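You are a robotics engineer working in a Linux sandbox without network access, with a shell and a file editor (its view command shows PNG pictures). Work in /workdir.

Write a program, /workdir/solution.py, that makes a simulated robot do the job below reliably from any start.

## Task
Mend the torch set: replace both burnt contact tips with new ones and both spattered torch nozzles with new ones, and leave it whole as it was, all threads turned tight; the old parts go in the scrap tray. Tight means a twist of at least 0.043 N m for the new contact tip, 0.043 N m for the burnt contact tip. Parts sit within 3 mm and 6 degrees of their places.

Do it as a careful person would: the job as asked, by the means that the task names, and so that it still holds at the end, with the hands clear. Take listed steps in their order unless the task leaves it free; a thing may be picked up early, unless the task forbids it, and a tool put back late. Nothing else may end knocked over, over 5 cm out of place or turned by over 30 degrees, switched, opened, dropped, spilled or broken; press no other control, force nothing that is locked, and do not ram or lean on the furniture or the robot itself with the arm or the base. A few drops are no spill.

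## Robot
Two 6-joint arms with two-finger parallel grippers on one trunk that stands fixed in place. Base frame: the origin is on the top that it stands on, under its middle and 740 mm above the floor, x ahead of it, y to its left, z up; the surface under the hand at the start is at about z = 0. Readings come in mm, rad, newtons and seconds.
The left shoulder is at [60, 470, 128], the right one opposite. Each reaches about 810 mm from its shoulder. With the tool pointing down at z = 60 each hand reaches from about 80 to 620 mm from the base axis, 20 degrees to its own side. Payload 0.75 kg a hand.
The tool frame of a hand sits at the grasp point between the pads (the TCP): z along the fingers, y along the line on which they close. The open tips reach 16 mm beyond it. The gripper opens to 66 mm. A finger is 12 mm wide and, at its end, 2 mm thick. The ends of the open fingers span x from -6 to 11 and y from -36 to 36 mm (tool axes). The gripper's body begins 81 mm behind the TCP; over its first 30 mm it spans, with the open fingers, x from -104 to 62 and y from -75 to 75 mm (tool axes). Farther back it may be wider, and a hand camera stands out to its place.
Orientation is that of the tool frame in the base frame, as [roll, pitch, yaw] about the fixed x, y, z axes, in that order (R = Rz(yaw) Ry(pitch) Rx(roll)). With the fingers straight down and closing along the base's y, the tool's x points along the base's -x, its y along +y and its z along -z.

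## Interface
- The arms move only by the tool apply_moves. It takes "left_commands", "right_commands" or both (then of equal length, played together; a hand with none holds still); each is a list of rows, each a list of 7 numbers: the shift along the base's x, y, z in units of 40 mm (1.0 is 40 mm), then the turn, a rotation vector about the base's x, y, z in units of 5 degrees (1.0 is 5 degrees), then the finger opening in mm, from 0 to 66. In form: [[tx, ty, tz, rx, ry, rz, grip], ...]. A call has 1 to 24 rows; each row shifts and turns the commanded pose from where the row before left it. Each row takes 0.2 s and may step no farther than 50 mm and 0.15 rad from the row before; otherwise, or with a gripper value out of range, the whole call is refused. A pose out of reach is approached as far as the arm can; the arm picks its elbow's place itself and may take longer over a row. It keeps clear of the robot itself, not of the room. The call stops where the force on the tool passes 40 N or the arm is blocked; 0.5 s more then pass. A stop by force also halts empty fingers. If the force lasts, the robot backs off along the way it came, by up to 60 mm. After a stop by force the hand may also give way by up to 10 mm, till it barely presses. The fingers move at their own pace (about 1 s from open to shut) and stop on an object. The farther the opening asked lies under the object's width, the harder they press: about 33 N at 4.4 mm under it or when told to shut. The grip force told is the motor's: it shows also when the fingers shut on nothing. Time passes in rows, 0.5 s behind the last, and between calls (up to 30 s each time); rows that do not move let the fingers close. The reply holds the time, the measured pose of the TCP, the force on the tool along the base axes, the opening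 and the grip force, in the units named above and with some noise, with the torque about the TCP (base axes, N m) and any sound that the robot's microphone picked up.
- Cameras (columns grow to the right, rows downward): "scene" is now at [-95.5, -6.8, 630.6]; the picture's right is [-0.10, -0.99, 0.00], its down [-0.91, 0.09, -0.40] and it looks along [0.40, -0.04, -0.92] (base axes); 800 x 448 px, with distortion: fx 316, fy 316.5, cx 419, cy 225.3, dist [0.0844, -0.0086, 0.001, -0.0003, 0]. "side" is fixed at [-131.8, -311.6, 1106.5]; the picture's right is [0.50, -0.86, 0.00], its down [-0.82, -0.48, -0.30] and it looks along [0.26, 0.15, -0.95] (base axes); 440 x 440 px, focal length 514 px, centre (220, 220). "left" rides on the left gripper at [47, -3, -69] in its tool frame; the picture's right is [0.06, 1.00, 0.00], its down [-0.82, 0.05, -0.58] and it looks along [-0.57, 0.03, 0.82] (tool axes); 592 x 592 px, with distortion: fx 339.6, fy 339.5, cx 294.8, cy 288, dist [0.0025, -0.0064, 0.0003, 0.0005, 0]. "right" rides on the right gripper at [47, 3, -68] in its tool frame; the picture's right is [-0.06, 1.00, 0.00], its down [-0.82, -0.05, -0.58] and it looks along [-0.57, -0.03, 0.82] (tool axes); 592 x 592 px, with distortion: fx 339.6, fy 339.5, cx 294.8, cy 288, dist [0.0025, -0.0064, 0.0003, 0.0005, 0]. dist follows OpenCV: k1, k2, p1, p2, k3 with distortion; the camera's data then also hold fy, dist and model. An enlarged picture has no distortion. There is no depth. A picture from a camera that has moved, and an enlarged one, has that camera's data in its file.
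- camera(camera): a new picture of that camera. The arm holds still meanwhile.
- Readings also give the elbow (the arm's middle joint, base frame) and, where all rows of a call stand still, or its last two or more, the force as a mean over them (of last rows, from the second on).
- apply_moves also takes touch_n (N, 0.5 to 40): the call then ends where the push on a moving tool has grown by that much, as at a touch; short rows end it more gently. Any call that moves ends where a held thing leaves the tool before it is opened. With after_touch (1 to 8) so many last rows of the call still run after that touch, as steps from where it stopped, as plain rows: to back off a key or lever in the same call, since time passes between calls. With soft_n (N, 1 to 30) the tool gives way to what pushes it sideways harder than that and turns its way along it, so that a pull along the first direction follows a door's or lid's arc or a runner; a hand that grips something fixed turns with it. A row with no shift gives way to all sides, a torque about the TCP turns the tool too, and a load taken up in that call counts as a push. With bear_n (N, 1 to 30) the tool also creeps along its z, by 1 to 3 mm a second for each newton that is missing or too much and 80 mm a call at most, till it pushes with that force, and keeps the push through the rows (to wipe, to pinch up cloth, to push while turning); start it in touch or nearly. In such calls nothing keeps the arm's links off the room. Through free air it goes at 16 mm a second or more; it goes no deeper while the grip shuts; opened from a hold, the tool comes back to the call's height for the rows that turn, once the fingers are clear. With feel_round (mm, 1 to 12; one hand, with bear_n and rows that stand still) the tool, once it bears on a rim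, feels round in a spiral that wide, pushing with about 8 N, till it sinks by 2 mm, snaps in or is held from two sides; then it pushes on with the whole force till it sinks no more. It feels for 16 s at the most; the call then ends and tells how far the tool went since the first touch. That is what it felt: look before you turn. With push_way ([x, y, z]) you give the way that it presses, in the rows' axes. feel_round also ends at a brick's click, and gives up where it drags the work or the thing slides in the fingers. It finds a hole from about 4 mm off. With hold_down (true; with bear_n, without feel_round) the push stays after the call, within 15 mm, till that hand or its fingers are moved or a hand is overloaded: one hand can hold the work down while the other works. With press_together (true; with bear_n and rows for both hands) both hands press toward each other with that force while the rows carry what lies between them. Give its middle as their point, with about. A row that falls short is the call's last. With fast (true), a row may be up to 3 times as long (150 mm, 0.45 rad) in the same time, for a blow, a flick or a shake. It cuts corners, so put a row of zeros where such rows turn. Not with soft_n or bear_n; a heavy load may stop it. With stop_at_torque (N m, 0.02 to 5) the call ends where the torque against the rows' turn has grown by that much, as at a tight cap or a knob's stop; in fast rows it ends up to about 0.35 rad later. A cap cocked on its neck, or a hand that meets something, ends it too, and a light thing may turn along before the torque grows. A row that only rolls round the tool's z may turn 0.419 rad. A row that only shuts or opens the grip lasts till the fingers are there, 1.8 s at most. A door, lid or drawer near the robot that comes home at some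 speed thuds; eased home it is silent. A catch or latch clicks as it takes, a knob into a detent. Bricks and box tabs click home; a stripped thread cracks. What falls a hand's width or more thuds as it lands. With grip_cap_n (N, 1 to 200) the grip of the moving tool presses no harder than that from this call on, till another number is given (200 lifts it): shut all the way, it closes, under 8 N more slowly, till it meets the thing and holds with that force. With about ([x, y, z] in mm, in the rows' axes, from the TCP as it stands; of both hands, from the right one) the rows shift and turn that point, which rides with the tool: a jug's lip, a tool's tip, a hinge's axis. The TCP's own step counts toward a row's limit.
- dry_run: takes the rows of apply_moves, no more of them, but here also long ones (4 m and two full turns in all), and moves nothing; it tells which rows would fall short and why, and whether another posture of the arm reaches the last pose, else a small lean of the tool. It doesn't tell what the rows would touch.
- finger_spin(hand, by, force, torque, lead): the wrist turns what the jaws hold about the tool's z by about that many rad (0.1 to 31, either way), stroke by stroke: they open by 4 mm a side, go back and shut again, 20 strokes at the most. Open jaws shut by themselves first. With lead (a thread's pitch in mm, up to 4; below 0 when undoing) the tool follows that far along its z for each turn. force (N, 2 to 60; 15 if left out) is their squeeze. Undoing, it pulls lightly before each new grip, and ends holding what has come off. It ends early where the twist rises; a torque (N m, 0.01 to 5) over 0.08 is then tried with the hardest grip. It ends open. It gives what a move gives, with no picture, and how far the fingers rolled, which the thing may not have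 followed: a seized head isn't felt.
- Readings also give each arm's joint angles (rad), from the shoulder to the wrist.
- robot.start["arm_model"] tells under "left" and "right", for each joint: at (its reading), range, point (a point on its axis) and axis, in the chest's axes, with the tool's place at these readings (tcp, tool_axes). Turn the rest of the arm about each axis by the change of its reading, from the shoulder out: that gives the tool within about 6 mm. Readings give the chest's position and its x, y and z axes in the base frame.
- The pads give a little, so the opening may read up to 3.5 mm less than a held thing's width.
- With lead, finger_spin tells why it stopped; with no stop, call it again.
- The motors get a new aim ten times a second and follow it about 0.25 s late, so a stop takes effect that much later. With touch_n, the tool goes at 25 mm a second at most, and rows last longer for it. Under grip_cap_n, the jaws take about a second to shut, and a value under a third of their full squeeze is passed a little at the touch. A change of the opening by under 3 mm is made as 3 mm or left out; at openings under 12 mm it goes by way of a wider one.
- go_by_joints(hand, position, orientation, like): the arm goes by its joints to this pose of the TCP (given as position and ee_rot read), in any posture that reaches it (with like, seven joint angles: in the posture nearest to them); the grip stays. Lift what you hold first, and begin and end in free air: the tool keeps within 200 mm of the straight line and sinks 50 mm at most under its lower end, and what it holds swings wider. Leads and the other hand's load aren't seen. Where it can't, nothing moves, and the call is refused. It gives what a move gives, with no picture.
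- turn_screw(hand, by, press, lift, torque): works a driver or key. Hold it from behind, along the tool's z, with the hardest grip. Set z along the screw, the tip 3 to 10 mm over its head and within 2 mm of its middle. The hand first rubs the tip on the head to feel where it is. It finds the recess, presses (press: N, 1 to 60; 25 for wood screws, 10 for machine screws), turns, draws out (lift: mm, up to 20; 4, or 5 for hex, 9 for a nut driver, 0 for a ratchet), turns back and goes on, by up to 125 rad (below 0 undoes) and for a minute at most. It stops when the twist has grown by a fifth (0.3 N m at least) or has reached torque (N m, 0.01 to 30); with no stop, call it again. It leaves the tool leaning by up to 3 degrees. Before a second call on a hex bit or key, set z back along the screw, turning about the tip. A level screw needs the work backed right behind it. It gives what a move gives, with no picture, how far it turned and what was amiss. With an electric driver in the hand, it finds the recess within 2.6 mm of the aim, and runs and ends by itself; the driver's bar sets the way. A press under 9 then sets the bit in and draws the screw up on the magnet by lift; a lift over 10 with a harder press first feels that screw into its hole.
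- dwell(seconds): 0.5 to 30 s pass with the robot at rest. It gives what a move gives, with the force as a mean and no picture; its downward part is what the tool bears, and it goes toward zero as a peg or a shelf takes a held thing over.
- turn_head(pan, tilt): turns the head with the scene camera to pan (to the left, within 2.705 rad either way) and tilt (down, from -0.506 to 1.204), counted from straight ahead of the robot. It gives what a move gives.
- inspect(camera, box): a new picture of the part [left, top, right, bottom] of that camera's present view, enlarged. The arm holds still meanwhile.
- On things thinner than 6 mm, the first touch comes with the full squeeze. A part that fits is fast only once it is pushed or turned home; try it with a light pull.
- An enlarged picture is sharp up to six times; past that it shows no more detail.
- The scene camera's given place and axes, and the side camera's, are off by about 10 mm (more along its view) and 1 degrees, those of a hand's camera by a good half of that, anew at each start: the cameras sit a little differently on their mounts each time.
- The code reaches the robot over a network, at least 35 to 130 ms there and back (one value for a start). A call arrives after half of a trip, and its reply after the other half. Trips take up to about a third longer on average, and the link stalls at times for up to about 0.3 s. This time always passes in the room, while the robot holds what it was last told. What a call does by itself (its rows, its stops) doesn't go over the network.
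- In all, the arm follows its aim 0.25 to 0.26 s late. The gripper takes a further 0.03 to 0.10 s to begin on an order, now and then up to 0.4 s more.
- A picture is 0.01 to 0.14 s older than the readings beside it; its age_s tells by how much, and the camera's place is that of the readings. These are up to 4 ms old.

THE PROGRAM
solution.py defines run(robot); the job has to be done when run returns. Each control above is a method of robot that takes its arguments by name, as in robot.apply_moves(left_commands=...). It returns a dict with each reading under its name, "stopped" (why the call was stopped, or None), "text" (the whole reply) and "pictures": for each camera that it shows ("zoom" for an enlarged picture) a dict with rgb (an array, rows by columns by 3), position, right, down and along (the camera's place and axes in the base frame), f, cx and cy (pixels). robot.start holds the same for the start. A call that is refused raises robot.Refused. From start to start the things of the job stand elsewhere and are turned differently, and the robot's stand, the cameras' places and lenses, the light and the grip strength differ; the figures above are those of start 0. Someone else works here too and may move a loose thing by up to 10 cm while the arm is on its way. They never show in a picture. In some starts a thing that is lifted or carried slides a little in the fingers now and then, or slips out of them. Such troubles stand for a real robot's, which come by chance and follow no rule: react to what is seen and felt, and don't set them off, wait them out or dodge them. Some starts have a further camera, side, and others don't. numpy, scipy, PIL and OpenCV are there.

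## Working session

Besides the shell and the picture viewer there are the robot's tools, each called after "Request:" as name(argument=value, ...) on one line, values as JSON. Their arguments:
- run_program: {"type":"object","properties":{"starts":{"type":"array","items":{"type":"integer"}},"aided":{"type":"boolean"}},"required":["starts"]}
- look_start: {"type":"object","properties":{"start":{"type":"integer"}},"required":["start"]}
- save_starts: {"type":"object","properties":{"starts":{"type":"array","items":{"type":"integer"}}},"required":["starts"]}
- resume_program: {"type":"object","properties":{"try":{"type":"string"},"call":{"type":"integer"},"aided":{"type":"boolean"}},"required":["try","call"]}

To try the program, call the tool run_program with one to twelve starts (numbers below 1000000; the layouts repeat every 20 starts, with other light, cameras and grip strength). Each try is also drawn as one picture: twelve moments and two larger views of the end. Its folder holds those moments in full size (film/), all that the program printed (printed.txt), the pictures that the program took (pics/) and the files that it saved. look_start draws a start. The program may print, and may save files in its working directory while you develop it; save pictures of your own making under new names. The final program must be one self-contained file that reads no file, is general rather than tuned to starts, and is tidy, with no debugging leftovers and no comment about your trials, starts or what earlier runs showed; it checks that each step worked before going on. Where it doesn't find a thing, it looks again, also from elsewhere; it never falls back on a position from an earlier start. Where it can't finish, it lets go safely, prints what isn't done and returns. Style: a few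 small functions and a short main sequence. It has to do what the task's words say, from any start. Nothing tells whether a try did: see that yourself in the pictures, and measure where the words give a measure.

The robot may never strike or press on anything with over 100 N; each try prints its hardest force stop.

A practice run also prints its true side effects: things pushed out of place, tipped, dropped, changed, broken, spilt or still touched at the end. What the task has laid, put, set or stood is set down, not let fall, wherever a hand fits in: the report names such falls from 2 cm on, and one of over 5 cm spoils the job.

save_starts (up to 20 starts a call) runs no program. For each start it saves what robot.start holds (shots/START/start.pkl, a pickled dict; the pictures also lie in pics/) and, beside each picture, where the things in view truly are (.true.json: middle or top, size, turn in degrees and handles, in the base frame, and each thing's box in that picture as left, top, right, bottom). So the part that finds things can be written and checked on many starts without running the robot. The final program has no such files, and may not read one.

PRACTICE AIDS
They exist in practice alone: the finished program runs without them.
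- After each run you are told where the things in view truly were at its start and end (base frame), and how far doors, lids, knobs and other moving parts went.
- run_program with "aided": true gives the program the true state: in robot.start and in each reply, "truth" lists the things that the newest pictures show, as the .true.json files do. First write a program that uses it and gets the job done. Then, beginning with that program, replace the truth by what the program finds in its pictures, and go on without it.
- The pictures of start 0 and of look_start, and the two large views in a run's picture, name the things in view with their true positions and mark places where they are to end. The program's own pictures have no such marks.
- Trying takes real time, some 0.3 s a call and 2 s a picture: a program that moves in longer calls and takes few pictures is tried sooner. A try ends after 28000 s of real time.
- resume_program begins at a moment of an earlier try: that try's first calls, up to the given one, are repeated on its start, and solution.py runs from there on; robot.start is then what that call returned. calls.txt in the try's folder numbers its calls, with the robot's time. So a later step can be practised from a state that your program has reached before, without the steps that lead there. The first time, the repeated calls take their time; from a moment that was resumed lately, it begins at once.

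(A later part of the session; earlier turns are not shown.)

View /workdir/dev/m.png

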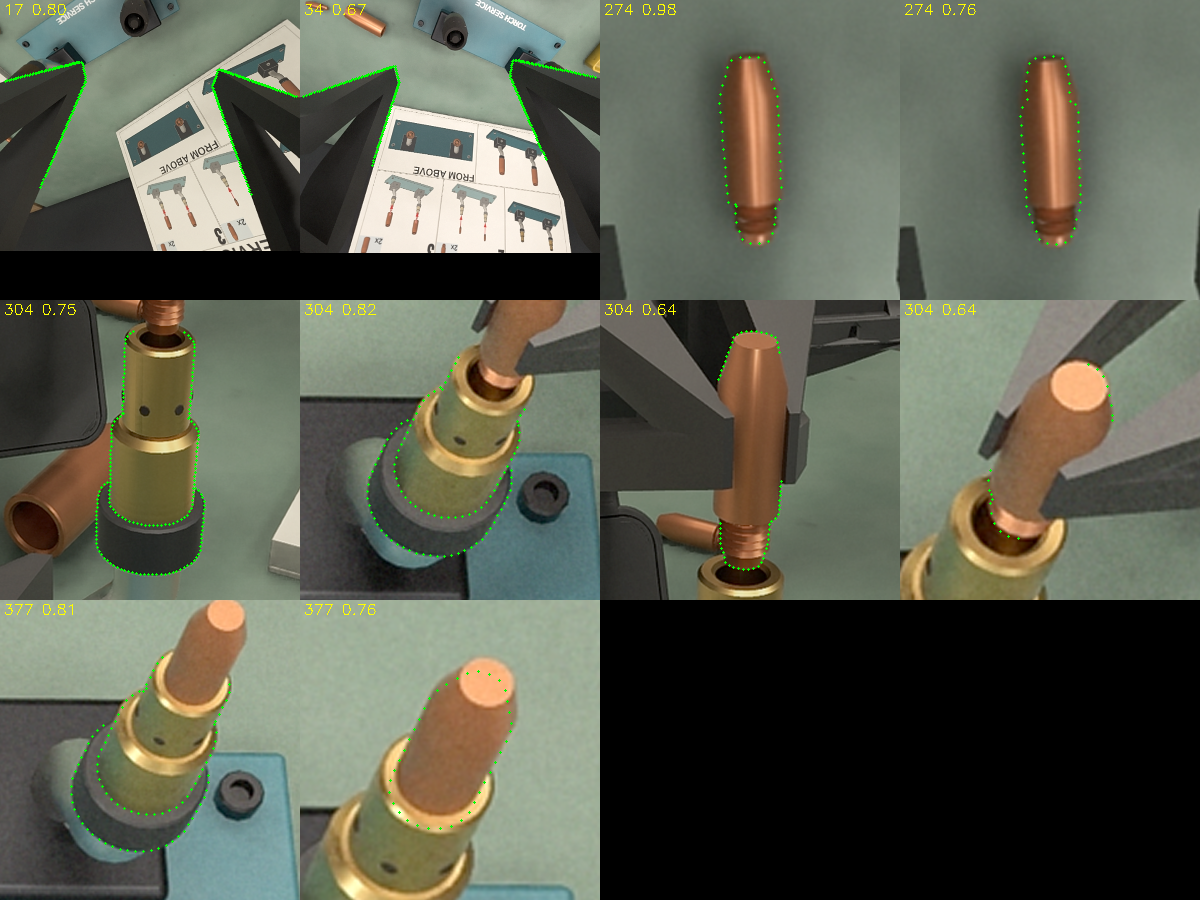

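```bash
cd /workdir; ls; ls dev; wc -l dev/p?_*.py; cat dev/build.sh; cat dev/p1_shapes.py
```

```text
dev
pics
runs
shots
solution.py
start0
__pycache__
ba.py
ba2.py
ba3.py
ba4.py
ba5.py
ba6.py
build.sh
draw.py
edge.py
kin.py
lib.py
list.py
m.png
m0.png
m1.png
m2.png
m3.png
main.py
mont.py
o1.txt
o2.txt
p1_shapes.py
p2_see.py
p3_arms.py
p4_bench.py
p5_job.py
plot.py
rec.pkl
rec.py
see.py
show.py
t1.py
t10.py
t11.py
t12.py
t13.py
t14.py
t15.py
t2.py
t3.py
t4.py
t5.py
t6.py
t7.py
t8.py
t9.py
tmp
vis.py
  179 dev/p1_shapes.py
  189 dev/p2_see.py
  245 dev/p3_arms.py
  230 dev/p4_bench.py
  321 dev/p5_job.py
 1164 total
cd /workdir/dev; cat p[1-9]_*.py > main.py
"""Mends the torch set.

The old nozzles are pulled off and the old contact tips unscrewed, and all go into the scrap tray.
Each new part is picked from the table, turned upright, lined up over its neck in the pictures of
the free hand and the head, and then screwed or pushed home from above.

Poses are 4 x 4 matrices in mm. The torch fixture is the reference for the cameras and the arms.
"""
from collections import namedtuple
from itertools import islice, product

import cv2
import numpy as np
from numpy.linalg import inv, norm
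from scipy.ndimage import gaussian_filter1d
from scipy.optimize import least_squares
from scipy.spatial.transform import Rotation


class Trouble(Exception):
    """A step did not work out."""


# ---------------------------------------------------------------- poses

def pose(p=(0, 0, 0), R=np.eye(3)):
    T = np.zeros(np.broadcast_shapes(np.shape(p)[:-1], np.shape(R)[:-2]) + (4, 4))
    T[..., :3, :3], T[..., :3, 3], T[..., 3, 3] = R, p, 1
    return T


def shift(x=0, y=0, z=0):
    return pose((x, y, z))


def twist(v):
    """The pose for a shift v[:3] and a rotation vector v[3:]."""
    v = np.asarray(v, float)
    R = Rotation.from_rotvec(v[..., 3:].reshape(-1, 3)).as_matrix()
    return pose(v[..., :3], R.reshape(v.shape[:-1] + (3, 3)))


def untwist(T):
    return np.r_[T[:3, 3], Rotation.from_matrix(T[:3, :3]).as_rotvec()]


def turn(axis, radians):
    return twist(np.multiply.outer(radians, np.eye(6)[3 + 'xyz'.index(axis)]))


def turned(axis, degrees):
    return turn(axis, np.radians(degrees))


def moved(T, points):
    return points @ np.swapaxes(T[..., :3, :3], -1, -2) + T[..., None, :3, 3]


def line(start, end, count):
    """count poses on the straight way from start to end, start left out."""
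    return start @ twist(np.outer(np.arange(1, count + 1) / count, untwist(inv(start) @ end)))


def apart(a, b):
    return norm(a[..., :3, 3] - b[..., :3, 3], axis=-1)


def angle(a, b):
    cosine = ((a[..., :3, :3] * b[..., :3, :3]).sum((-1, -2)) - 1) / 2
    return np.arccos(np.clip(cosine, -1, 1))


def along(T):
    """The pose with T's place and z axis whose x axis is level."""
    x, y, z = T[:3, 2]
    return pose(T[:3, 3]) @ turn('z', np.arctan2(x, -y)) @ turn('x', np.arccos(np.clip(z, -1, 1)))


def aimed(azimuth, pitch):
    """A tool that points to azimuth, pitch degrees below level, with its camera on top."""
    return turned('z', azimuth) @ turned('y', 90 + pitch) @ turned('z', 180)


# ---------------------------------------------------------------- shapes
# A body, for finding a thing in pictures, is a list of (convex point cloud, tint).
# A solid, for keeping clear of it, is a rounded box: (pose, half sizes, radius).

TEAL, DARK, BRASS, COPPER, YELLOW, WHITE, OTHER = range(1, 8)


def lathe(*profile):
    a = np.linspace(0, 2 * np.pi, 48, endpoint=False)
    return np.vstack([np.c_[r * np.cos(a), r * np.sin(a), 0 * a + z] for r, z in profile])


def cuboid(low, high, step=16):
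    axes = [np.linspace(a, b, int((b - a) / step) + 2) for a, b in zip(low, high)]
    grid = np.stack(np.meshgrid(*axes), -1).reshape(-1, 3)
    return grid[(np.isclose(grid, low) | np.isclose(grid, high)).any(1)]


def placed(T, body):
    return [(moved(T, cloud), tint) for cloud, tint in body]


def block(T, low, high):
    return T @ pose(np.add(low, high) / 2), np.subtract(high, low) / 2, 0


def rod(start, end, radius):
    way = np.subtract(end, start)
    T = along(pose(np.add(start, end) / 2, np.outer(way / norm(way), (0, 0, 1))))
    return T, np.array([0, 0, norm(way) / 2]), radius


def rods(T, table):
    return [rod(*moved(T, np.array(ends)), radius) for *ends, radius in table]


def distance(solid, points):
    T, half, radius = solid
    d = abs((points - T[:3, 3]) @ T[:3, :3]) - half
    return norm(np.maximum(d, 0), axis=-1) + np.minimum(d.max(-1), 0) - radius


def clearance(solids, points, margins=0):
    """How far each set of points, less their margins, stays from the solids."""
    return np.min([(distance(solid, points) - margins).min(-1) for solid in solids], 0)


def finger(opening, *sections):
    """Points on both fingers from sections (z, lowest x, highest x, inner y, outer y)."""
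    return [np.array([(x, side * (opening / 2 + y), z) for z, *ends in sections
                      for x in np.linspace(*ends[:2], 3) for y in ends[2:]]) for side in (-1, 1)]


FINGER_END = (16.3, -1.4, 8.6, -0.1, 1.6)
FINGER_MIDDLE = (-30, -18.2, 17.7, 4.65, 22.2)
FINGER_ROOT = (-55, -27, 30, 5, 30)
FINGER_SECTIONS = [*np.linspace(FINGER_END, FINGER_MIDDLE, 12), *np.linspace(FINGER_MIDDLE, FINGER_ROOT, 4)]
HAND_BLOCKS = [((-27, -75, -110), (30, 75, -81)), ((30, -12, -102), (64, 12, -70)),
               ((-112, -23, -148), (-27, 23, -100)), ((-35, -35, -215), (35, 35, -110))]
HAND_POINTS = np.vstack([cuboid(*corners) for corners in HAND_BLOCKS])

# A part's pose is at its middle with z toward the nose. On a neck, its middle is at the height
# `entry` as it starts to go on, at `loose` when it rests there, and at `home` when it is fast.
# The fingertips pass its axis by `depth` to pick it up.
Kind = namedtuple('Kind', 'name length radius depth entry loose home new old')
Part = namedtuple('Part', 'kind body pose')
STUB = lathe((2.9, -16), (3.7, -12.8), (3.7, -8))
BARREL = lathe((5, -8), (5, 10), (3, 16))
SHELL = lathe((12, -30), (12.5, -29.5), (12.5, 13.7), (10.05, 30))
TIP = Kind('contact tip', 32, 5, 4.4, 157, 153, 149, [(STUB, COPPER), (BARREL, COPPER)], [(STUB, COPPER), (BARREL, DARK)])
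NOZZLE = Kind('nozzle', 60, 12.5, 9.5, 195, 144, 135, [(SHELL, COPPER)], [(SHELL, DARK)])

TABLE = ((-2000, -2000, -100), (2000, 2000, 0))
PLATE = ((-39, -128.8, 0), (48.7, 128.8, 11))
CLAMP = ((2.5, -19.4, 11), (47.3, 19.4, 39.5))
NECK = [(lathe((11.5, 94.3), (11.5, 105)), DARK), (lathe((8.85, 105), (8.85, 121.8), (7.9, 122.8)), BRASS),
        (lathe((6.7, 122.8), (6.7, 140.5), (6.2, 141)), BRASS)]
NECK_RODS = [((25, 0, 40), (0, 0, 85), 13), ((0, 0, 85), (0, 0, 112), 11.5), ((0, 0, 112), (0, 0, 136), 7)]
TRAY = ((-95, -95, 0), (95, 95, 30))
TRAY_FLOOR = ((-95, -95, 0), (95, 95, 4))
HOLDER = ((-60, -50, 0), (60, 50, 14))
HOLDER_PEGS = [((x, -20, 0), (x, -20, 25), 9) for x in (-30, 30)]
ROBOT_SOLIDS = [rod((0, 0, -20), (0, 0, 28), 50), rod((-5, 0, 60), (-170, 0, 640), 30),
                *(rod((60, y, 0), (60, y, 110), 68) for y in (-470, 470)),
                *(rod((60, y, -90), (60, y, -80), 130) for y in (-470, 470))]


def part_solid(part):
    return part.pose, np.array([0, 0, part.kind.length / 2 - part.kind.radius / 2]), part.kind.radius


def part_points(part):
    radius, end = part.kind.radius, part.kind.length / 2
    return moved(part.pose, lathe(*((radius, z) for z in np.linspace(-end, end, 5)))[::6])
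```

```bash
cd /workdir; cat dev/p2_see.py
```

```text
# ---------------------------------------------------------------- seeing

def stated_pose(picture):
    axes = np.c_[picture['right'], picture['down'], picture['along']]
    return pose(picture['position'], Rotation.from_matrix(axes).as_matrix())


def tint_maps(rgb):
    """For each tint, how much each pixel belongs to it (0 to 1). The green mat sets the white balance."""
    r, g, b = np.moveaxis(cv2.GaussianBlur(rgb, (0, 0), 0.8), 2, 0)
    light = r + g + b + 30
    red, blue = (r - g) / light, (b - g) / light
    mat = (red < -0.025) & (blue < -0.02) & (light > 200)
    if mat.mean() > 0.1:
        red, blue = red - np.median(red[mat]) - 0.045, blue - np.median(blue[mat]) - 0.04
    scores = {TEAL: np.minimum(blue - red - 0.032, light / 2000 - 0.04) / 0.025,
              DARK: np.log(215 / light) / 0.4,
              BRASS: (red - blue - 0.065) / 0.035,
              COPPER: np.minimum(red - 0.025, red + blue + 0.04) / 0.02,
              YELLOW: np.minimum(-blue - 0.1, -red - blue - 0.045) / 0.02,
              WHITE: np.minimum(red + 0.025, light / 5000 - 0.075) / 0.012}
    return {tint: 0.5 + 0.5 * np.tanh(score) for tint, score in scores.items()}


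def sample(image, uv):
    uv = np.clip(uv, -1e4, 1e4).astype(np.float32)
    return cv2.remap(image, uv[..., 0], uv[..., 1], cv2.INTER_LINEAR)


class View:
    """An undistorted picture from the camera pose T. cover holds convex clouds that hide what is behind them."""

    def __init__(self, picture, T, cover=()):
        self.T, self.cover = T, list(cover)
        self.f = np.array([picture['f'], picture.get('fy', picture['f'])])
        self.centre = np.array([picture['cx'], picture['cy']])
        self.rgb = np.asarray(picture['rgb'], np.float32)
        if 'dist' in picture:
            lens = np.vstack([np.c_[np.diag(self.f), self.centre], (0, 0, 1)])
            self.rgb = cv2.undistort(self.rgb, lens, np.array(picture['dist'], float))
        self.tints = tint_maps(self.rgb)

    def project(self, points):
        q = (points - self.T[:3, 3]) @ self.T[:3, :3]
        return q[..., :2] / np.maximum(q[..., 2:], 1) * self.f + self.centre

    def depth(self, points):
        return (points - self.T[:3, 3]) @ self.T[:3, 2]

    def on_table(self, uv):
        way = np.c_[(uv - self.centre) / self.f, np.ones(len(uv))] @ self.T[:3, :3].T
        return self.T[:3, 3] - way * self.T[2, 3] / np.minimum(way[:, 2:], -0.05)

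    def paint(self, body):
        """A picture of the body's tints and the cover, and the corners of each piece's outline."""
        label, rims = np.zeros(self.rgb.shape[:2], np.uint8), []
        front = np.mean([self.depth(cloud).mean() for cloud, _ in body]) if body else np.inf
        for cloud, tint in body + [(cloud[self.depth(cloud) < front], OTHER) for cloud in self.cover]:
            cloud = cloud[self.depth(cloud) > 8]
            if len(cloud) > 2:
                rim = cloud[cv2.convexHull(self.project(cloud).astype(np.float32), returnPoints=False)[:, 0]]
                cv2.fillConvexPoly(label, np.int32(self.project(rim) * 16), tint, shift=4)
                rims.append((rim, tint))
        return label, rims


def outline(view, body, T, spacing=4):
    """Points (in the body's frame) on the visible outline of a body at T, their picture normals and tints."""
    label, rims = view.paint(placed(T, body))
    found = [np.zeros((0, 6))]
    for rim, tint in rims:
        if tint != OTHER:
            ahead = np.roll(rim, -1, 0)
            edge = view.project(ahead) - view.project(rim)
            length = norm(edge, axis=1)
            end = np.cumsum(length)
            walked = np.arange(spacing / 2, end[-1], spacing)
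            k = np.searchsorted(end, walked)
            back = ((end[k] - walked) / length[k])[:, None]
            normals = edge[k, ::-1] * (1, -1) / length[k, None]
            found.append(np.c_[rim[k] * back + ahead[k] * (1 - back), normals, 0 * k + tint])
    found = np.vstack(found)
    uv = view.project(found[:, :3])
    shown = ((uv > 6) & (uv < np.array(label.shape[::-1]) - 7)).all(1)
    found, uv = found[shown], uv[shown]
    inner, outer = (label[tuple(np.int32(uv + d * found[:, 3:5] + 0.5).T[::-1])] for d in (-2.5, 2.5))
    found = found[(inner == found[:, 5]) & (outer != inner) & (outer != OTHER)]
    return moved(inv(T), found[:, :3]), found[:, 3:5], found[:, 5].astype(int)


def tint_at(maps, uv, tints):
    values = np.zeros(uv.shape[:2], np.float32)
    for tint in np.unique(tints):
        values[tints == tint] = sample(maps[tint], uv[tints == tint])
    return values


def search(view, body, T, sigma):
    """A coarse twist of T that lays the body's outline on the picture, by sampling ever more narrowly."""
    rng, mean, spread = np.random.default_rng(0), np.zeros(6), 1.5 * np.diag(sigma) ** 2
    for _ in range(7):
        points, normals, tints = outline(view, body, T @ twist(mean), 7)
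        if len(points) < 8:
            break
        trials = rng.multivariate_normal(mean, spread, 500)
        uv = np.swapaxes(view.project(moved(T @ twist(trials), points)), 0, 1)
        blur = float(np.clip(0.35 * np.median(uv.std(1)), 1.5, 12))
        soft = {tint: cv2.GaussianBlur(view.tints[tint], (0, 0), blur) for tint in np.unique(tints)}
        step = normals[:, None] * blur
        score = (tint_at(soft, uv - step, tints) - tint_at(soft, uv + step, tints)).mean(0)
        best = trials[np.argsort(0.002 * ((trials / sigma) ** 2).sum(1) - score)[:20]]
        mean, spread = best.mean(0), 0.85 * np.cov(best.T) + 0.15 * spread
    return mean


def edges(view, uv, normals, tints, reach):
    """How many pixels along each normal the tint ends, and how clearly (0 to 1)."""
    t = np.arange(-reach - 4, reach + 4.1, 0.5)
    lines = uv[:, None] + t[:, None] * normals[:, None]
    drop = -9 * gaussian_filter1d(tint_at(view.tints, lines, tints), 3, axis=1, order=1)
    k = (drop * np.exp(-0.5 * (t / reach) ** 2))[:, 8:-8].argmax(1) + 8
    contrast = norm(gaussian_filter1d(sample(view.rgb, lines), 2, axis=1, order=1), axis=2)
    weight = contrast ** 3 * np.exp(-0.5 * ((t - t[k, None]) / 2) ** 2) + 1e-9
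    return weight @ t / weight.sum(1), np.clip(2 * drop[np.arange(len(k)), k] - 0.3, 0, 1)


def fit(views, body, T, sigma, coarse=True):
    """The pose near T (sigma: mm and degrees, in T's axes) at which the body's outline fits the views,
    and the share of the outline that was found there."""
    sigma = np.r_[sigma[:3], np.radians(sigma[3:])] + 1e-4
    v = search(views[0], body, T, sigma) if coarse else np.zeros(6)
    for reach in (14, 10, 7, 5, 3, 3):
        rows = [np.zeros((0, 8))]
        for view in views:
            points, normals, tints = outline(view, body, T @ twist(v))
            if len(points):
                uv = view.project(moved(T @ twist(v + np.vstack([np.zeros(6), np.diag(sigma) / 100])), points))
                slopes = 100 * ((uv[1:] - uv[0]) * normals).sum(2).T
                rows.append(np.column_stack([slopes, *edges(view, uv[0], normals, tints, reach)]))
        rows = np.vstack(rows)
        if len(rows) < 20:
            return T, 0
        slopes, miss, strength, step = rows[:, :6], rows[:, 6], rows[:, 7], np.zeros(6)
        for scale in reach * np.array([1, 0.6, 0.4, 0.3, 0.3]):
            weighted = slopes.T * strength / (scale + (miss - slopes @ step) ** 2 / scale) ** 2
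            step = np.linalg.solve(weighted @ slopes + np.eye(6), weighted @ miss - v / sigma)
        v = v + step * sigma
    return T @ twist(v), np.mean((strength > 0.3) & (abs(miss - slopes @ step) < 1.5))


def fit_either_way(views, body, T, sigma, axis='y'):
    return max((fit(views, body, T @ turned(axis, angle), sigma) for angle in (0, 180)), key=lambda found: found[1])


def patches(view, tint, size, height, least):
    """Level poses (x lengthwise) of rectangles of one tint at a height over the table, the clearest first."""
    cell = max(1.5, size[1] / 20)
    grid = np.stack(np.meshgrid(np.arange(-120, 520, cell), np.arange(-560, 560, cell), [height]), -1)[:, :, 0]
    plan = sample(view.tints[tint] * (view.paint([])[0] == 0), view.project(grid))
    half, border = np.array(size) / 2, max(4, size[1] / 6)
    span = np.arange(-(count := int((norm(half) + border) / cell)), count + 1) * cell
    offsets = np.stack(np.meshgrid(span, span), -1)
    headings, scores = range(0, 180, 10), []
    for heading in headings:
        beyond = (abs(offsets @ turned('z', heading)[:2, :2]) - half).max(-1)
        inside, around = beyond < 0, (beyond >= 0) & (beyond < border)
        scores.append(cv2.filter2D(plan, -1, np.float32(inside / inside.sum() - 0.8 * around / around.sum())))
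    best, which = np.max(scores, 0), np.argmax(scores, 0)
    while best.max() > least:
        peak = np.unravel_index(best.argmax(), best.shape)
        T = pose(grid[peak]) @ turned('z', headings[which[peak]])
        yield T
        best[(abs((grid - grid[peak]) @ T[:3, :2]) < 1.7 * half).all(-1)] = 0


def find_leaflet(view):
    """The pose of the leaflet's foot (x away from the robot) and the half width that it may span, or None."""
    count, label, stats, _ = cv2.connectedComponentsWithStats(np.uint8(view.tints[WHITE] > 0.5))
    feet = []
    for k in np.flatnonzero(stats[1:, cv2.CC_STAT_AREA] > 300) + 1:
        rim = view.on_table(cv2.convexHull(np.argwhere(label == k)[:, ::-1].astype(np.int32))[:, 0])
        rim = cv2.approxPolyDP(rim[:, :2].astype(np.float32), 8, True)[:, 0]
        for a, b in zip(rim, np.roll(rim, -1, 0)):
            middle, (dx, dy) = (a + b) / 2, (b - a) * np.sign(b[1] - a[1])
            if abs(dy) > 200 and abs(dx) < dy and 150 < middle[0] < 600 and abs(middle[1]) < 450:
                feet.append((shift(*middle) @ turn('z', np.arctan2(-dx, dy)), max(215, 425 - norm(b - a) / 2)))
    return min(feet, key=lambda foot: foot[0][0, 3], default=None)
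```

```bash
cd /workdir; cat dev/p3_arms.py
```

```text
# ---------------------------------------------------------------- moving

UPPER_ARM, FOREARM, HAND, KINK = 305.85, 300, 199.7, 0.1959
LOWEST_JOINTS = np.array([-2.9, -1.7, 0.3, -2.85, 0.35, -2.85])
HIGHEST_JOINTS = np.array([2.9, 1.15, 3.0, 2.85, 2.15, 2.85])
ERROR_SIGMA = np.array([0.015, 0.006, 0.006, 0.035, 0.035, 0.035, 10, 10, 10])
TRAVEL_HEIGHT = 195
BACK_OFF = shift(z=-45)


def reach(q):
    """How far the wrist stands out from the shoulder."""
    return UPPER_ARM * np.sin(q[..., 1] + KINK) + FOREARM * np.sin(q[..., 1] + q[..., 2])


def in_range(q):
    return ((q >= LOWEST_JOINTS) & (q <= HIGHEST_JOINTS)).all(-1) & (reach(q) > 70)


class Rig:
    """The robot with its latest readings."""

    def __init__(self, robot):
        self.robot, self.readings = robot, dict(robot.start)

    def call(self, name, **arguments):
        try:
            reply = getattr(self.robot, name)(**arguments)
        except self.robot.Refused as reason:
            raise Trouble(f'{name} was refused: {reason}')
        self.readings.update(reply)
        return reply

    def picture(self, camera, eye=None, focus=None):
        """A whole picture, or an enlarged one that shows the points focus to the camera at eye."""
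        if focus is None:
            return self.call('camera', camera=camera)['pictures'][camera]
        lens = self.robot.start['pictures'][camera]
        size, seen = np.array(lens['rgb'].shape[1::-1]), moved(inv(eye), focus)
        uv = seen[:, :2] / seen[:, 2:] * lens['f'] + (lens['cx'], lens['cy'])
        half = size / 2 * np.clip((np.ptp(uv, axis=0) / size).max(), 1 / 6, 1)
        middle = np.clip((uv.min(0) + uv.max(0)) / 2, half, size - half)
        box = [int(edge) for edge in (*(middle - half), *(middle + half))]
        return self.call('inspect', camera=camera, box=box)['pictures']['zoom']


class Arm:
    """One arm. Its true pose follows from its readings, joint offsets and a shift (error), which are
    fitted to sightings of the fixture. aim is the commanded posture, load the part in its fingers."""

    def __init__(self, rig, side):
        self.rig, self.side, self.sign = rig, side, 1 if side == 'right' else -1
        self.shoulder = shift(60, -470 * self.sign, 128)
        self.error, self.sightings, self.extra_slack = np.zeros(9), [], np.zeros((2, 6))
        self.aim, self.opening, self.load, self.mount = self.q, 66, None, None

    def chain(self, q):
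        """Poses of the elbow, the wrist and the tool for joint angles."""
        q = np.moveaxis(q, -1, 0)
        elbow = self.shoulder @ turn('z', q[0]) @ turn('y', q[1] + KINK) @ shift(z=UPPER_ARM)
        wrist = elbow @ turn('y', q[2] - KINK - np.pi / 2) @ shift(x=FOREARM)
        tool = wrist @ turn('x', q[3]) @ turn('y', q[4]) @ turn('x', q[5]) @ turned('y', 90) @ shift(z=HAND)
        return elbow, wrist, tool

    def solve(self, T):
        """Joint angles for tool poses; out of reach, they lie outside their range."""
        x, y, z = np.moveaxis((inv(self.shoulder) @ T @ shift(z=-HAND))[..., :3, 3], -1, 0)
        span, rise = np.sqrt(x * x + y * y + z * z), np.arctan2(z, np.hypot(x, y))
        upper, fore = (np.arccos(np.clip((a * a + span * span - b * b) / (2 * a * span), -1, 1))
                       for a, b in ((UPPER_ARM, FOREARM), (FOREARM, UPPER_ARM)))
        yaw = np.arctan2(y, x)
        W = turn('y', rise - fore) @ turn('z', -yaw) @ T @ turned('y', -90)
        return np.stack([yaw, np.pi / 2 - rise - upper - KINK, upper + fore + KINK,
                         np.arctan2(W[..., 1, 0], -W[..., 2, 0]), np.arccos(np.clip(W[..., 0, 0], -1, 1)),
                         np.arctan2(W[..., 0, 1], W[..., 0, 2])], -1)

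    def joints(self, T):
        return self.solve(pose(-self.error[6:]) @ T) - self.error[:6]

    def links(self, q):
        return [pose(self.error[6:]) @ T for T in self.chain(q + self.error[:6])]

    def reading(self, name):
        return self.rig.readings[f'{self.side}_{name}']

    @property
    def q(self):
        return self.solve(pose(self.reading('position'), Rotation.from_euler('xyz', self.reading('ee_rot')).as_matrix()))

    @property
    def pose(self):
        return self.links(self.q)[2]

    def learn(self, true_pose):
        """Refits the error to all sightings; the newest counts most."""
        self.sightings.append((self.q, true_pose))
        weights = [0.5] * (len(self.sightings) - 1) + [2]

        def misfit(x):
            self.error = x * ERROR_SIGMA
            return np.concatenate([x] + [untwist(inv(T) @ self.links(q)[2]) * (1, 1, 1, 150, 150, 150) * weight
                                         for (q, T), weight in zip(self.sightings, weights)])
        misfit(least_squares(misfit, self.error / ERROR_SIGMA).x)

    def solids(self):
        elbow, wrist, tool = self.links(self.q)
        ends = [T[:3, 3] for T in (self.shoulder, elbow, wrist)]
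        blocks = HAND_BLOCKS + [((-15, -50, -81), (20, 50, 16))]
        return [rod(*ends[:2], 45), rod(*ends[1:], 40), *(block(tool, *corners) for corners in blocks)]

    def cover(self):
        """Convex clouds round the fingers, the hand and the links."""
        elbow, wrist, tool = self.links(self.q)
        grown = np.add(FINGER_SECTIONS, (0.5, -1.5, 1.5, -0.3, 1.5))
        hand = finger(self.reading('width'), *grown) + [cuboid(*corners) for corners in HAND_BLOCKS]
        return [moved(tool, cloud) for cloud in hand] + [moved(wrist, cuboid((-FOREARM, -35, -35), (35, 35, 35), 70)),
                                                         moved(elbow, cuboid((-40, -40, -UPPER_ARM), (40, 40, 40), 80))]

    def view(self, focus=None, cover=()):
        eye = self.pose @ self.mount
        return View(self.rig.picture(self.side, eye, focus), eye, self.cover()[:2] + list(cover))

    def room(self, q, solids, opening, load=None):
        """For each posture, the clearance that is left over the margins; far below zero if it is out of range."""
        elbow, wrist, tool = self.links(q)
        groups = [(moved(tool, np.vstack(finger(opening, *FINGER_SECTIONS))), 0), (moved(tool, HAND_POINTS), 6),
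                  (moved(wrist, np.outer(np.linspace(-FOREARM, 0, 12), (1, 0, 0))), 45)]
        if load:
            groups.append((moved(tool, part_points(load)), 0))
        margins = np.concatenate([np.full(points.shape[-2], margin) for points, margin in groups])
        room = clearance(solids, np.concatenate([points for points, _ in groups], -2), margins)
        return np.where(in_range(q), room, -1000)

    def rate(self, goals, solids, opening, close=True):
        """For each goal, the room there up to what is enough, less a little for strained postures.
        Goals close to things are rated with the ways in from above and along the fingers."""
        poses = [shift(z=z) @ goals for z in (4, 30, 60)] + [shift(z=4) @ goals @ BACK_OFF] if close else [goals]
        q, enough = self.joints(np.stack(poses, -3)), 4.5 if close else 25
        able = in_range(q).all(-1) & (np.ptp(q, axis=-2) < 1.2).all(-1)
        strain = (((2 * q - LOWEST_JOINTS - HIGHEST_JOINTS) / (HIGHEST_JOINTS - LOWEST_JOINTS)) ** 6).max((-1, -2))
        room = np.full(able.shape, -1000.)
        if able.any():
            room[able] = np.minimum(self.room(q[able], solids, opening).min(-1), enough) - strain[able]
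        return room

    def follow(self, aims, **options):
        """Sends postures as rows and returns why they were stopped, if they were."""
        for first in range(0, len(aims), 24):
            T = self.chain(np.vstack([self.aim, aims[first:first + 24]]))[2]
            turns = Rotation.from_matrix(T[1:, :3, :3] @ inv(T[:-1, :3, :3])).as_rotvec(degrees=True)
            rows = np.c_[np.diff(T[:, :3, 3], axis=0) / 40, turns / 5, np.full(len(turns), self.opening)]
            stopped = self.rig.call('apply_moves', **{f'{self.side}_commands': rows.tolist()}, **options)['stopped']
            self.aim = aims[first:first + 24][-1]
            if stopped:
                self.aim = self.q if 'measured' in stopped else np.r_[self.aim[:5], self.q[5]]
                return stopped

    def run(self, aims):
        if stopped := self.follow(aims):
            raise Trouble(f'the {self.side} arm {stopped}')

    def slack(self, q):
        """How far friction leaves each joint short of its aim while it moves down (row 0) or up (row 1)."""
        usual = [(-3, -4 - 0.095 * reach(q), -17, -3, -6, -4), (3, 8 - 0.02 * reach(q), 5, 3, 5, 4)]
        return np.divide(usual, 1000) + self.extra_slack

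    def glide(self, goal, step=15):
        """Moves straight to goal, leading each joint by its slack, and rests in the middle of the slack."""
        here = self.pose
        path = self.joints(line(here, goal, int(max(apart(here, goal) / step, angle(here, goal) / 0.08)) + 1))
        ways = np.sign(np.diff(np.vstack([self.q, path]), axis=0)) * (abs(path - self.q).max(0) > 0.001)
        low, high = self.slack(path[-1])
        aims = path + (low + high) / 2 + ways * (high - low) / 2
        self.run(np.vstack([aims, aims[-1], aims[-1], path[-1] + (low + high) / 2]))
        return np.array([ways[-1] < 0, ways[-1] > 0])

    def settle(self, goal, tolerance=0.6, step=15):
        """Glides to goal in free air until it is there, and learns the slack on the way."""
        for _ in range(6):
            used = self.glide(goal, step)
            self.extra_slack = np.clip(self.extra_slack + 0.7 * used * (self.joints(goal) - self.q), -0.012, 0.012)
            if apart(self.pose, goal) < tolerance and angle(self.pose, goal) < 0.02 * tolerance:
                return

    def roll(self, radians, step=0.4, **options):
        """Turns the last joint alone."""
        count = int(abs(radians) / step) + 1
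        return self.follow(self.aim + np.outer(np.arange(1, count + 1) / count, (0, 0, 0, 0, 0, radians)), **options)

    def open(self, opening):
        self.opening, self.load = min(opening, 66), None
        self.follow(self.aim[None])

    def shut(self, width, force=200):
        """Shuts the fingers on a thing that should be about width wide."""
        self.opening = 0
        self.follow(self.aim[None], grip_cap_n=force)
        if not self.holds(width):
            raise Trouble(f"the {self.side} hand shut to {self.reading('width')} mm instead of {width}")

    def holds(self, width):
        return width - 4 < self.reading('width') < width + 1.5

    def overhead(self, T, solids):
        """The pose straight over T at which all hangs above the fixture, or the highest free one on the way."""
        points = np.vstack([HAND_POINTS, (0, 0, 16), *([part_points(self.load)] if self.load else [])])
        lifts = pose(np.outer(np.linspace(0, max(0, TRAVEL_HEIGHT - moved(T, points)[:, 2].min()), 11), (0, 0, 1)))
        q = self.joints(lifts @ T)
        room = self.room(q, solids, max(self.opening, self.reading('width')))
        free = (room[1:] > min(room[0], 3) - 1) & (abs(np.diff(q, axis=0)) < 0.5).all(1)
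        return lifts[np.cumprod(free).sum()] @ T

    def spaced(self, *postures):
        """Postures a row apart on the straight ways between the given ones."""
        legs = []
        for a, b in zip(postures, postures[1:]):
            T = self.chain(np.linspace(a, b, 21))[2]
            count = 20 * max(apart(T[1:], T[:-1]).max() / 40, angle(T[1:], T[:-1]).max() / 0.14)
            legs.append(np.linspace(a, b, int(count) + 2)[1:])
        return np.vstack(legs)

    def route(self, goal, solids):
        """A free way in joint space to the posture goal: straight, or by way of another posture."""
        def room(q):
            return self.room(q, solids, max(self.opening, self.reading('width')), self.load).min()
        needed, rng = min(20, room(goal) - 1, max(room(self.q), -5) - 1), np.random.default_rng(0)
        for spread in np.linspace(0, 1, 150):
            via = np.clip((self.q + goal) / 2 + spread * rng.normal(size=6), LOWEST_JOINTS, HIGHEST_JOINTS)
            if room(via) >= needed and room(self.spaced(self.q, via, goal)[1:]) >= needed:
                return self.spaced(self.aim, via, goal)
        raise Trouble(f'the {self.side} arm finds no free way')

    def travel(self, goal, solids):
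        """Goes up, across and down to goal."""
        up, over = self.overhead(self.pose, solids), self.overhead(goal, solids)
        if apart(up, self.pose) > 5:
            self.glide(up, 25)
        self.run(self.route(self.joints(over), solids))
        T = self.chain(self.aim)[2]
        like = np.insert(self.aim * (self.sign, 1, 1, self.sign, 1, self.sign), 2, 0)
        self.rig.call('go_by_joints', hand=self.side, position=T[:3, 3].tolist(), like=like.tolist(),
                      orientation=Rotation.from_matrix(T[:3, :3]).as_euler('xyz').tolist())
        self.glide(goal, 25)
```

```bash
cd /workdir; cat dev/p4_bench.py
```

```text
# ---------------------------------------------------------------- the bench

Neck = namedtuple('Neck', 'side pose parts')


def ball(centre, radius):
    return cuboid(np.subtract(centre, radius), np.add(centre, radius), 2 * radius)


def neck_body(neck):
    return placed(neck.pose, NECK) + [piece for part in neck.parts for piece in placed(part.pose, part.body[-1:])]


class Bench:
    """What is known of the things on the table, and the two arms that work there."""

    def __init__(self, robot):
        self.rig = Rig(robot)
        self.arms = {side: Arm(self.rig, side) for side in ('left', 'right')}
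        self.eye = self.fixture = self.tray = self.holder = self.leaflet = None
        self.necks, self.loose, self.scrap = [], [], []

    def other(self, arm):
        return self.arms['left' if arm.side == 'right' else 'right']

    def set_fixture(self, T):
        self.fixture, self.necks = T, []
        for y in (-75, 75):
            at = T @ shift(y=y)
            parts = [Part(kind, kind.old, at @ shift(z=kind.home)) for kind in (TIP, NOZZLE)]
            self.necks.append(Neck('left' if at[1, 3] > T[1, 3] else 'right', at, parts))

    def body(self):
        clamps = [(moved(neck.pose, cuboid(*CLAMP)), DARK) for neck in self.necks]
        return placed(self.fixture, [(cuboid(*PLATE), TEAL)]) + clamps + sum(map(neck_body, self.necks), [])

    def supports(self):
        """The flat things that a part may lie on, as (pose, corners)."""
        things = [(np.eye(4), TABLE), (self.fixture, PLATE), (self.holder, HOLDER), (self.tray, TRAY_FLOOR)]
        return [(T, corners) for T, corners in things if T is not None]

    def support_height(self, point):
        return max(high[2] for T, (low, high) in self.supports()
                   if distance(block(T, low, high), np.r_[point[:2], 0]) < 1)

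    def things(self, without=None):
        """Solids round all that stands on the table."""
        base = pose(np.mean([arm.error[6:] for arm in self.arms.values()], 0))
        solids = [(base @ T, half, radius) for T, half, radius in ROBOT_SOLIDS]
        solids += [block(T, *corners) for T, corners in self.supports()[1:] if T is not self.tray]
        solids += [part_solid(part) for part in self.loose + sum((neck.parts for neck in self.necks), [])
                   if part is not without]
        for neck in self.necks:
            solids += [block(neck.pose, *CLAMP), *rods(neck.pose, NECK_RODS)]
        if self.tray is not None:
            solids += [block(self.tray @ turned('z', 90 * k), (91, -95, 0), TRAY[1]) for k in range(4)]
            solids += [part_solid(part._replace(pose=self.tray @ part.pose)) for part in self.scrap]
        if self.holder is not None:
            solids += rods(self.holder, HOLDER_PEGS)
        if self.leaflet is not None:
            foot, width = self.leaflet
            solids.append(block(foot @ turned('y', 19), (-5, -width - 10, 0), (200, width + 10, 290)))
        return solids

    def solids(self, arm, without=None):
        """All that the arm has to keep clear of."""
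        return self.things(without) + [block(np.eye(4), *TABLE)] + self.other(arm).solids()

    def travel(self, arm, goal):
        arm.travel(goal, self.solids(arm))

    def park(self, *arms):
        for arm in arms or self.arms.values():
            goal = shift(260, -470 * arm.sign, 335) @ aimed(180, 90)
            if apart(arm.pose, goal) > 60:
                self.travel(arm, goal)

    def best(self, arm, goals):
        """The one of the tool poses goals with the most room."""
        room = arm.rate(np.array(goals), self.solids(arm), 66, False)
        if room.max() < -4:
            raise Trouble(f'the {arm.side} arm has no room there')
        return goals[room.argmax()]

    def scene(self, focus=None, cover=()):
        cover = [cloud for arm in self.arms.values() for cloud in arm.cover()] + list(cover)
        return View(self.rig.picture('scene', self.eye, focus), self.eye, cover)

    def locate(self):
        """Finds the fixture, and corrects the head camera's pose so that the fixture stands level on the table."""
        self.park()
        for pan in (0, -0.5, 0.5):
            self.rig.call('turn_head', pan=pan, tilt=1.2)
            picture = self.rig.picture('scene')
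            self.eye = stated_pose(picture)
            for plate in islice(patches(View(picture, self.eye), TEAL, (258, 88), 11, 0.3), 2):
                self.set_fixture(np.eye(4))
                guess = plate @ turned('z', 90) @ shift(z=-11)
                view = self.scene(moved(guess, cuboid((-60, -145, 0), (60, 145, 170))))
                T, share = fit_either_way([view], self.body(), guess, (8, 8, 15, 1, 1, 5), 'z')
                if share > 0.5:
                    centre = pose(self.eye[:3, 3])
                    level = centre @ twist([0, 0, 0, *np.cross(T[:3, 2], (0, 0, 1))]) @ inv(centre)
                    level = shift(z=-(level @ T)[2, 3]) @ level
                    self.eye = level @ self.eye
                    return self.set_fixture(level @ T)
        self.fixture, self.necks = None, []
        raise Trouble('the torch fixture is not in sight')

    def sight(self, arm):
        """Corrects the arm's pose by a picture of the fixture from its hand."""
        T, rough = arm.pose, len(arm.sightings) < 3
        view = arm.view(cover=self.other(arm).cover())
        seen, share = fit([view], placed(inv(T), self.body()), T, np.repeat((9, 3) if rough else (3, 1), 3))
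        if share < 0.5:
            raise Trouble(f'the {arm.side} hand does not see the fixture')
        arm.learn(T @ inv(seen) @ T)

    def calibrate(self, arm):
        """Finds where the hand camera sits from the fingers in its picture, then the arm's error."""
        own, far = sorted(self.necks, key=lambda neck: neck.side != arm.side)
        arm.sightings = []
        arm.open(66)
        for neck, height, azimuth, pitch in ((own, 250, -150, 90), (own, 290, 115, 22), (far, 275, 85, 50)):
            at = pose(neck.pose[:3, 3] + (0, 0, height))
            self.travel(arm, self.best(arm, [at @ aimed(azimuth * arm.sign + d, pitch) for d in (0, -15, 15)]))
            if arm.mount is None:
                picture = self.rig.picture(arm.side)
                view = View(picture, inv(arm.pose) @ stated_pose(picture))
                fingers = [(cloud, DARK) for cloud in finger(arm.reading('width'), FINGER_END, FINGER_MIDDLE)]
                roots = [(cloud, OTHER) for cloud in finger(arm.reading('width'), FINGER_MIDDLE, FINGER_ROOT)]
                T, share = fit([view], fingers + roots, np.eye(4), (7, 7, 7, 0.6, 0.6, 0.6))
                if share < 0.4:
                    raise Trouble(f'the {arm.side} hand does not see its fingers')
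                arm.mount = inv(T) @ view.T
            self.sight(arm)
        self.park(arm)

    def viewpoint(self, arm, target, elevations, span, azimuth):
        """A tool pose whose camera looks at target from span away, unhindered and as near to azimuth as may be."""
        solids, turns = self.solids(arm), np.arange(-180, 180, 20)
        goals, scores = [], []
        for offset, elevation in product(turns, elevations):
            ray = target - np.outer(np.linspace(45, span, 25), aimed(azimuth + offset, elevation)[:3, 2])
            goals.append(pose(ray[-1]) @ aimed(azimuth + offset, elevation - 15) @ pose(-arm.mount[:3, 3]))
            scores.append(min(clearance(solids, ray), 20) - abs(offset) / 20)
        room = arm.rate(np.array(goals), solids, 66, False)
        if room.max() < 5:
            raise Trouble(f'the {arm.side} hand finds no place to look from')
        return goals[np.argmax(np.where(room >= 5, room + scores, -1000))]

    def find_box(self, view, tint, corners, last):
        """The level pose of a box, turned as near as its symmetry allows to the pose last; or None."""
        size = np.subtract(corners[1], corners[0])
        for guess in islice(patches(view, tint, size[:2], 0.7 * size[2], 0.3), 2):
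            T, share = fit([view], [(cuboid(*corners), tint)], guess @ shift(z=-guess[2, 3]), (8, 8, 0, 0, 0, 6))
            if share > 0.4:
                return min((T @ turned('z', a) for a in range(0, 360, 90 if size[0] == size[1] else 180)),
                           key=lambda option: angle(option, last))

    def find_tray(self, view):
        self.tray = self.find_box(view, YELLOW, TRAY, np.eye(4) if self.tray is None else self.tray)

    def hiding(self):
        """Clouds round the things that hide parts or could be taken for them."""
        clouds = [cloud for cloud, _ in self.body()[1:]]
        clouds += [moved(neck.pose, lathe((13, 40), (13, 100))) for neck in self.necks]
        if self.leaflet is not None:
            foot, width = self.leaflet
            clouds.append(moved(foot @ turned('y', 19), cuboid((0, -width, 15), (1, width, 290), 300)))
        return clouds

    def find_parts(self, look, wanted):
        """Adds to the loose parts those of wanted, a list of (kind, body, count), that look(focus, cover) shows."""
        view = look(None, self.hiding())
        for kind, body, count in wanted:
            view.cover += [part_points(part) for part in self.loose]
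            for spot in islice(patches(view, body[-1][1], (kind.length, 2 * kind.radius), kind.radius + 3, 0.2), 7):
                centre = np.r_[spot[:2, 3], self.support_height(spot[:3, 3]) + kind.radius]
                if len(self.lying(body)) >= count or any(distance(part_solid(p), centre) < 0 for p in self.loose):
                    continue
                guess = along(pose(centre, spot[:3, :3]) @ turned('y', 90))
                T, share = fit_either_way([look(ball(centre, 45), self.hiding())], body, guess, (5, 3, 6, 6, 10, 0))
                if share > 0.65:
                    self.loose.append(Part(kind, body, along(T)))

    def lying(self, body):
        return [part for part in self.loose if part.body is body]

    def survey(self, *also):
        """Looks over the table from the head, with the arms out of the way."""
        self.park()
        view = self.scene()
        self.find_tray(view)
        self.holder = self.find_box(view, WHITE, HOLDER, turned('z', 90))
        self.leaflet, self.loose = find_leaflet(view), []
        fitted = [part.body for neck in self.necks for part in neck.parts]
        wanted = [(kind, kind.new, 2 - sum(body is kind.new for body in fitted)) for kind in (NOZZLE, TIP)]
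        self.find_parts(self.scene, wanted + list(also))

    def search(self, kind, body):
        """The loose parts with this body; if the head shows none, the hands look over the table."""
        x, y = self.fixture[:2, 3]
        for side, *target in (('right', x + 90, y - 40), ('left', x + 60, y + 60), ('right', 40, -150),
                              ('right', 300, -380), ('left', 40, 150), ('left', 300, 380)):
            if not self.lying(body):
                arm = self.arms[side]
                self.travel(arm, self.viewpoint(arm, np.r_[target, 0], (60, 80, 100), 330, 90 * arm.sign))
                self.find_parts(arm.view, [(kind, body, 1)])
                self.park(arm)
        return self.lying(body)

    def steadied(self, view, neck, part):
        """The view, with its camera shifted so that the neck under the part is just where the picture shows it."""
        at = pose(neck.pose[:3, 3], view.T[:3, :3])
        view.cover.append(part_points(part))
        seen, share = fit([view], placed(inv(at), neck_body(neck)), at, (2.5, 2.5, 1, 0, 0, 0))
        view.cover.pop()
        if share > 0.4:
            view.T = at @ inv(seen) @ view.T
        return view

    def height_on(self, neck, kind, body):
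        """How high such a part stands on the neck as the head sees it, or None if it is not there."""
        part = Part(kind, body, neck.pose @ shift(z=kind.home))
        view = self.steadied(self.scene(ball(part.pose[:3, 3], 55)), neck._replace(parts=[]), part)
        T, share = fit([view], body[-1:], part.pose, (0.4, 0.4, 8, 1, 1, 0))
        return T[2, 3] if share > 0.55 else None
```

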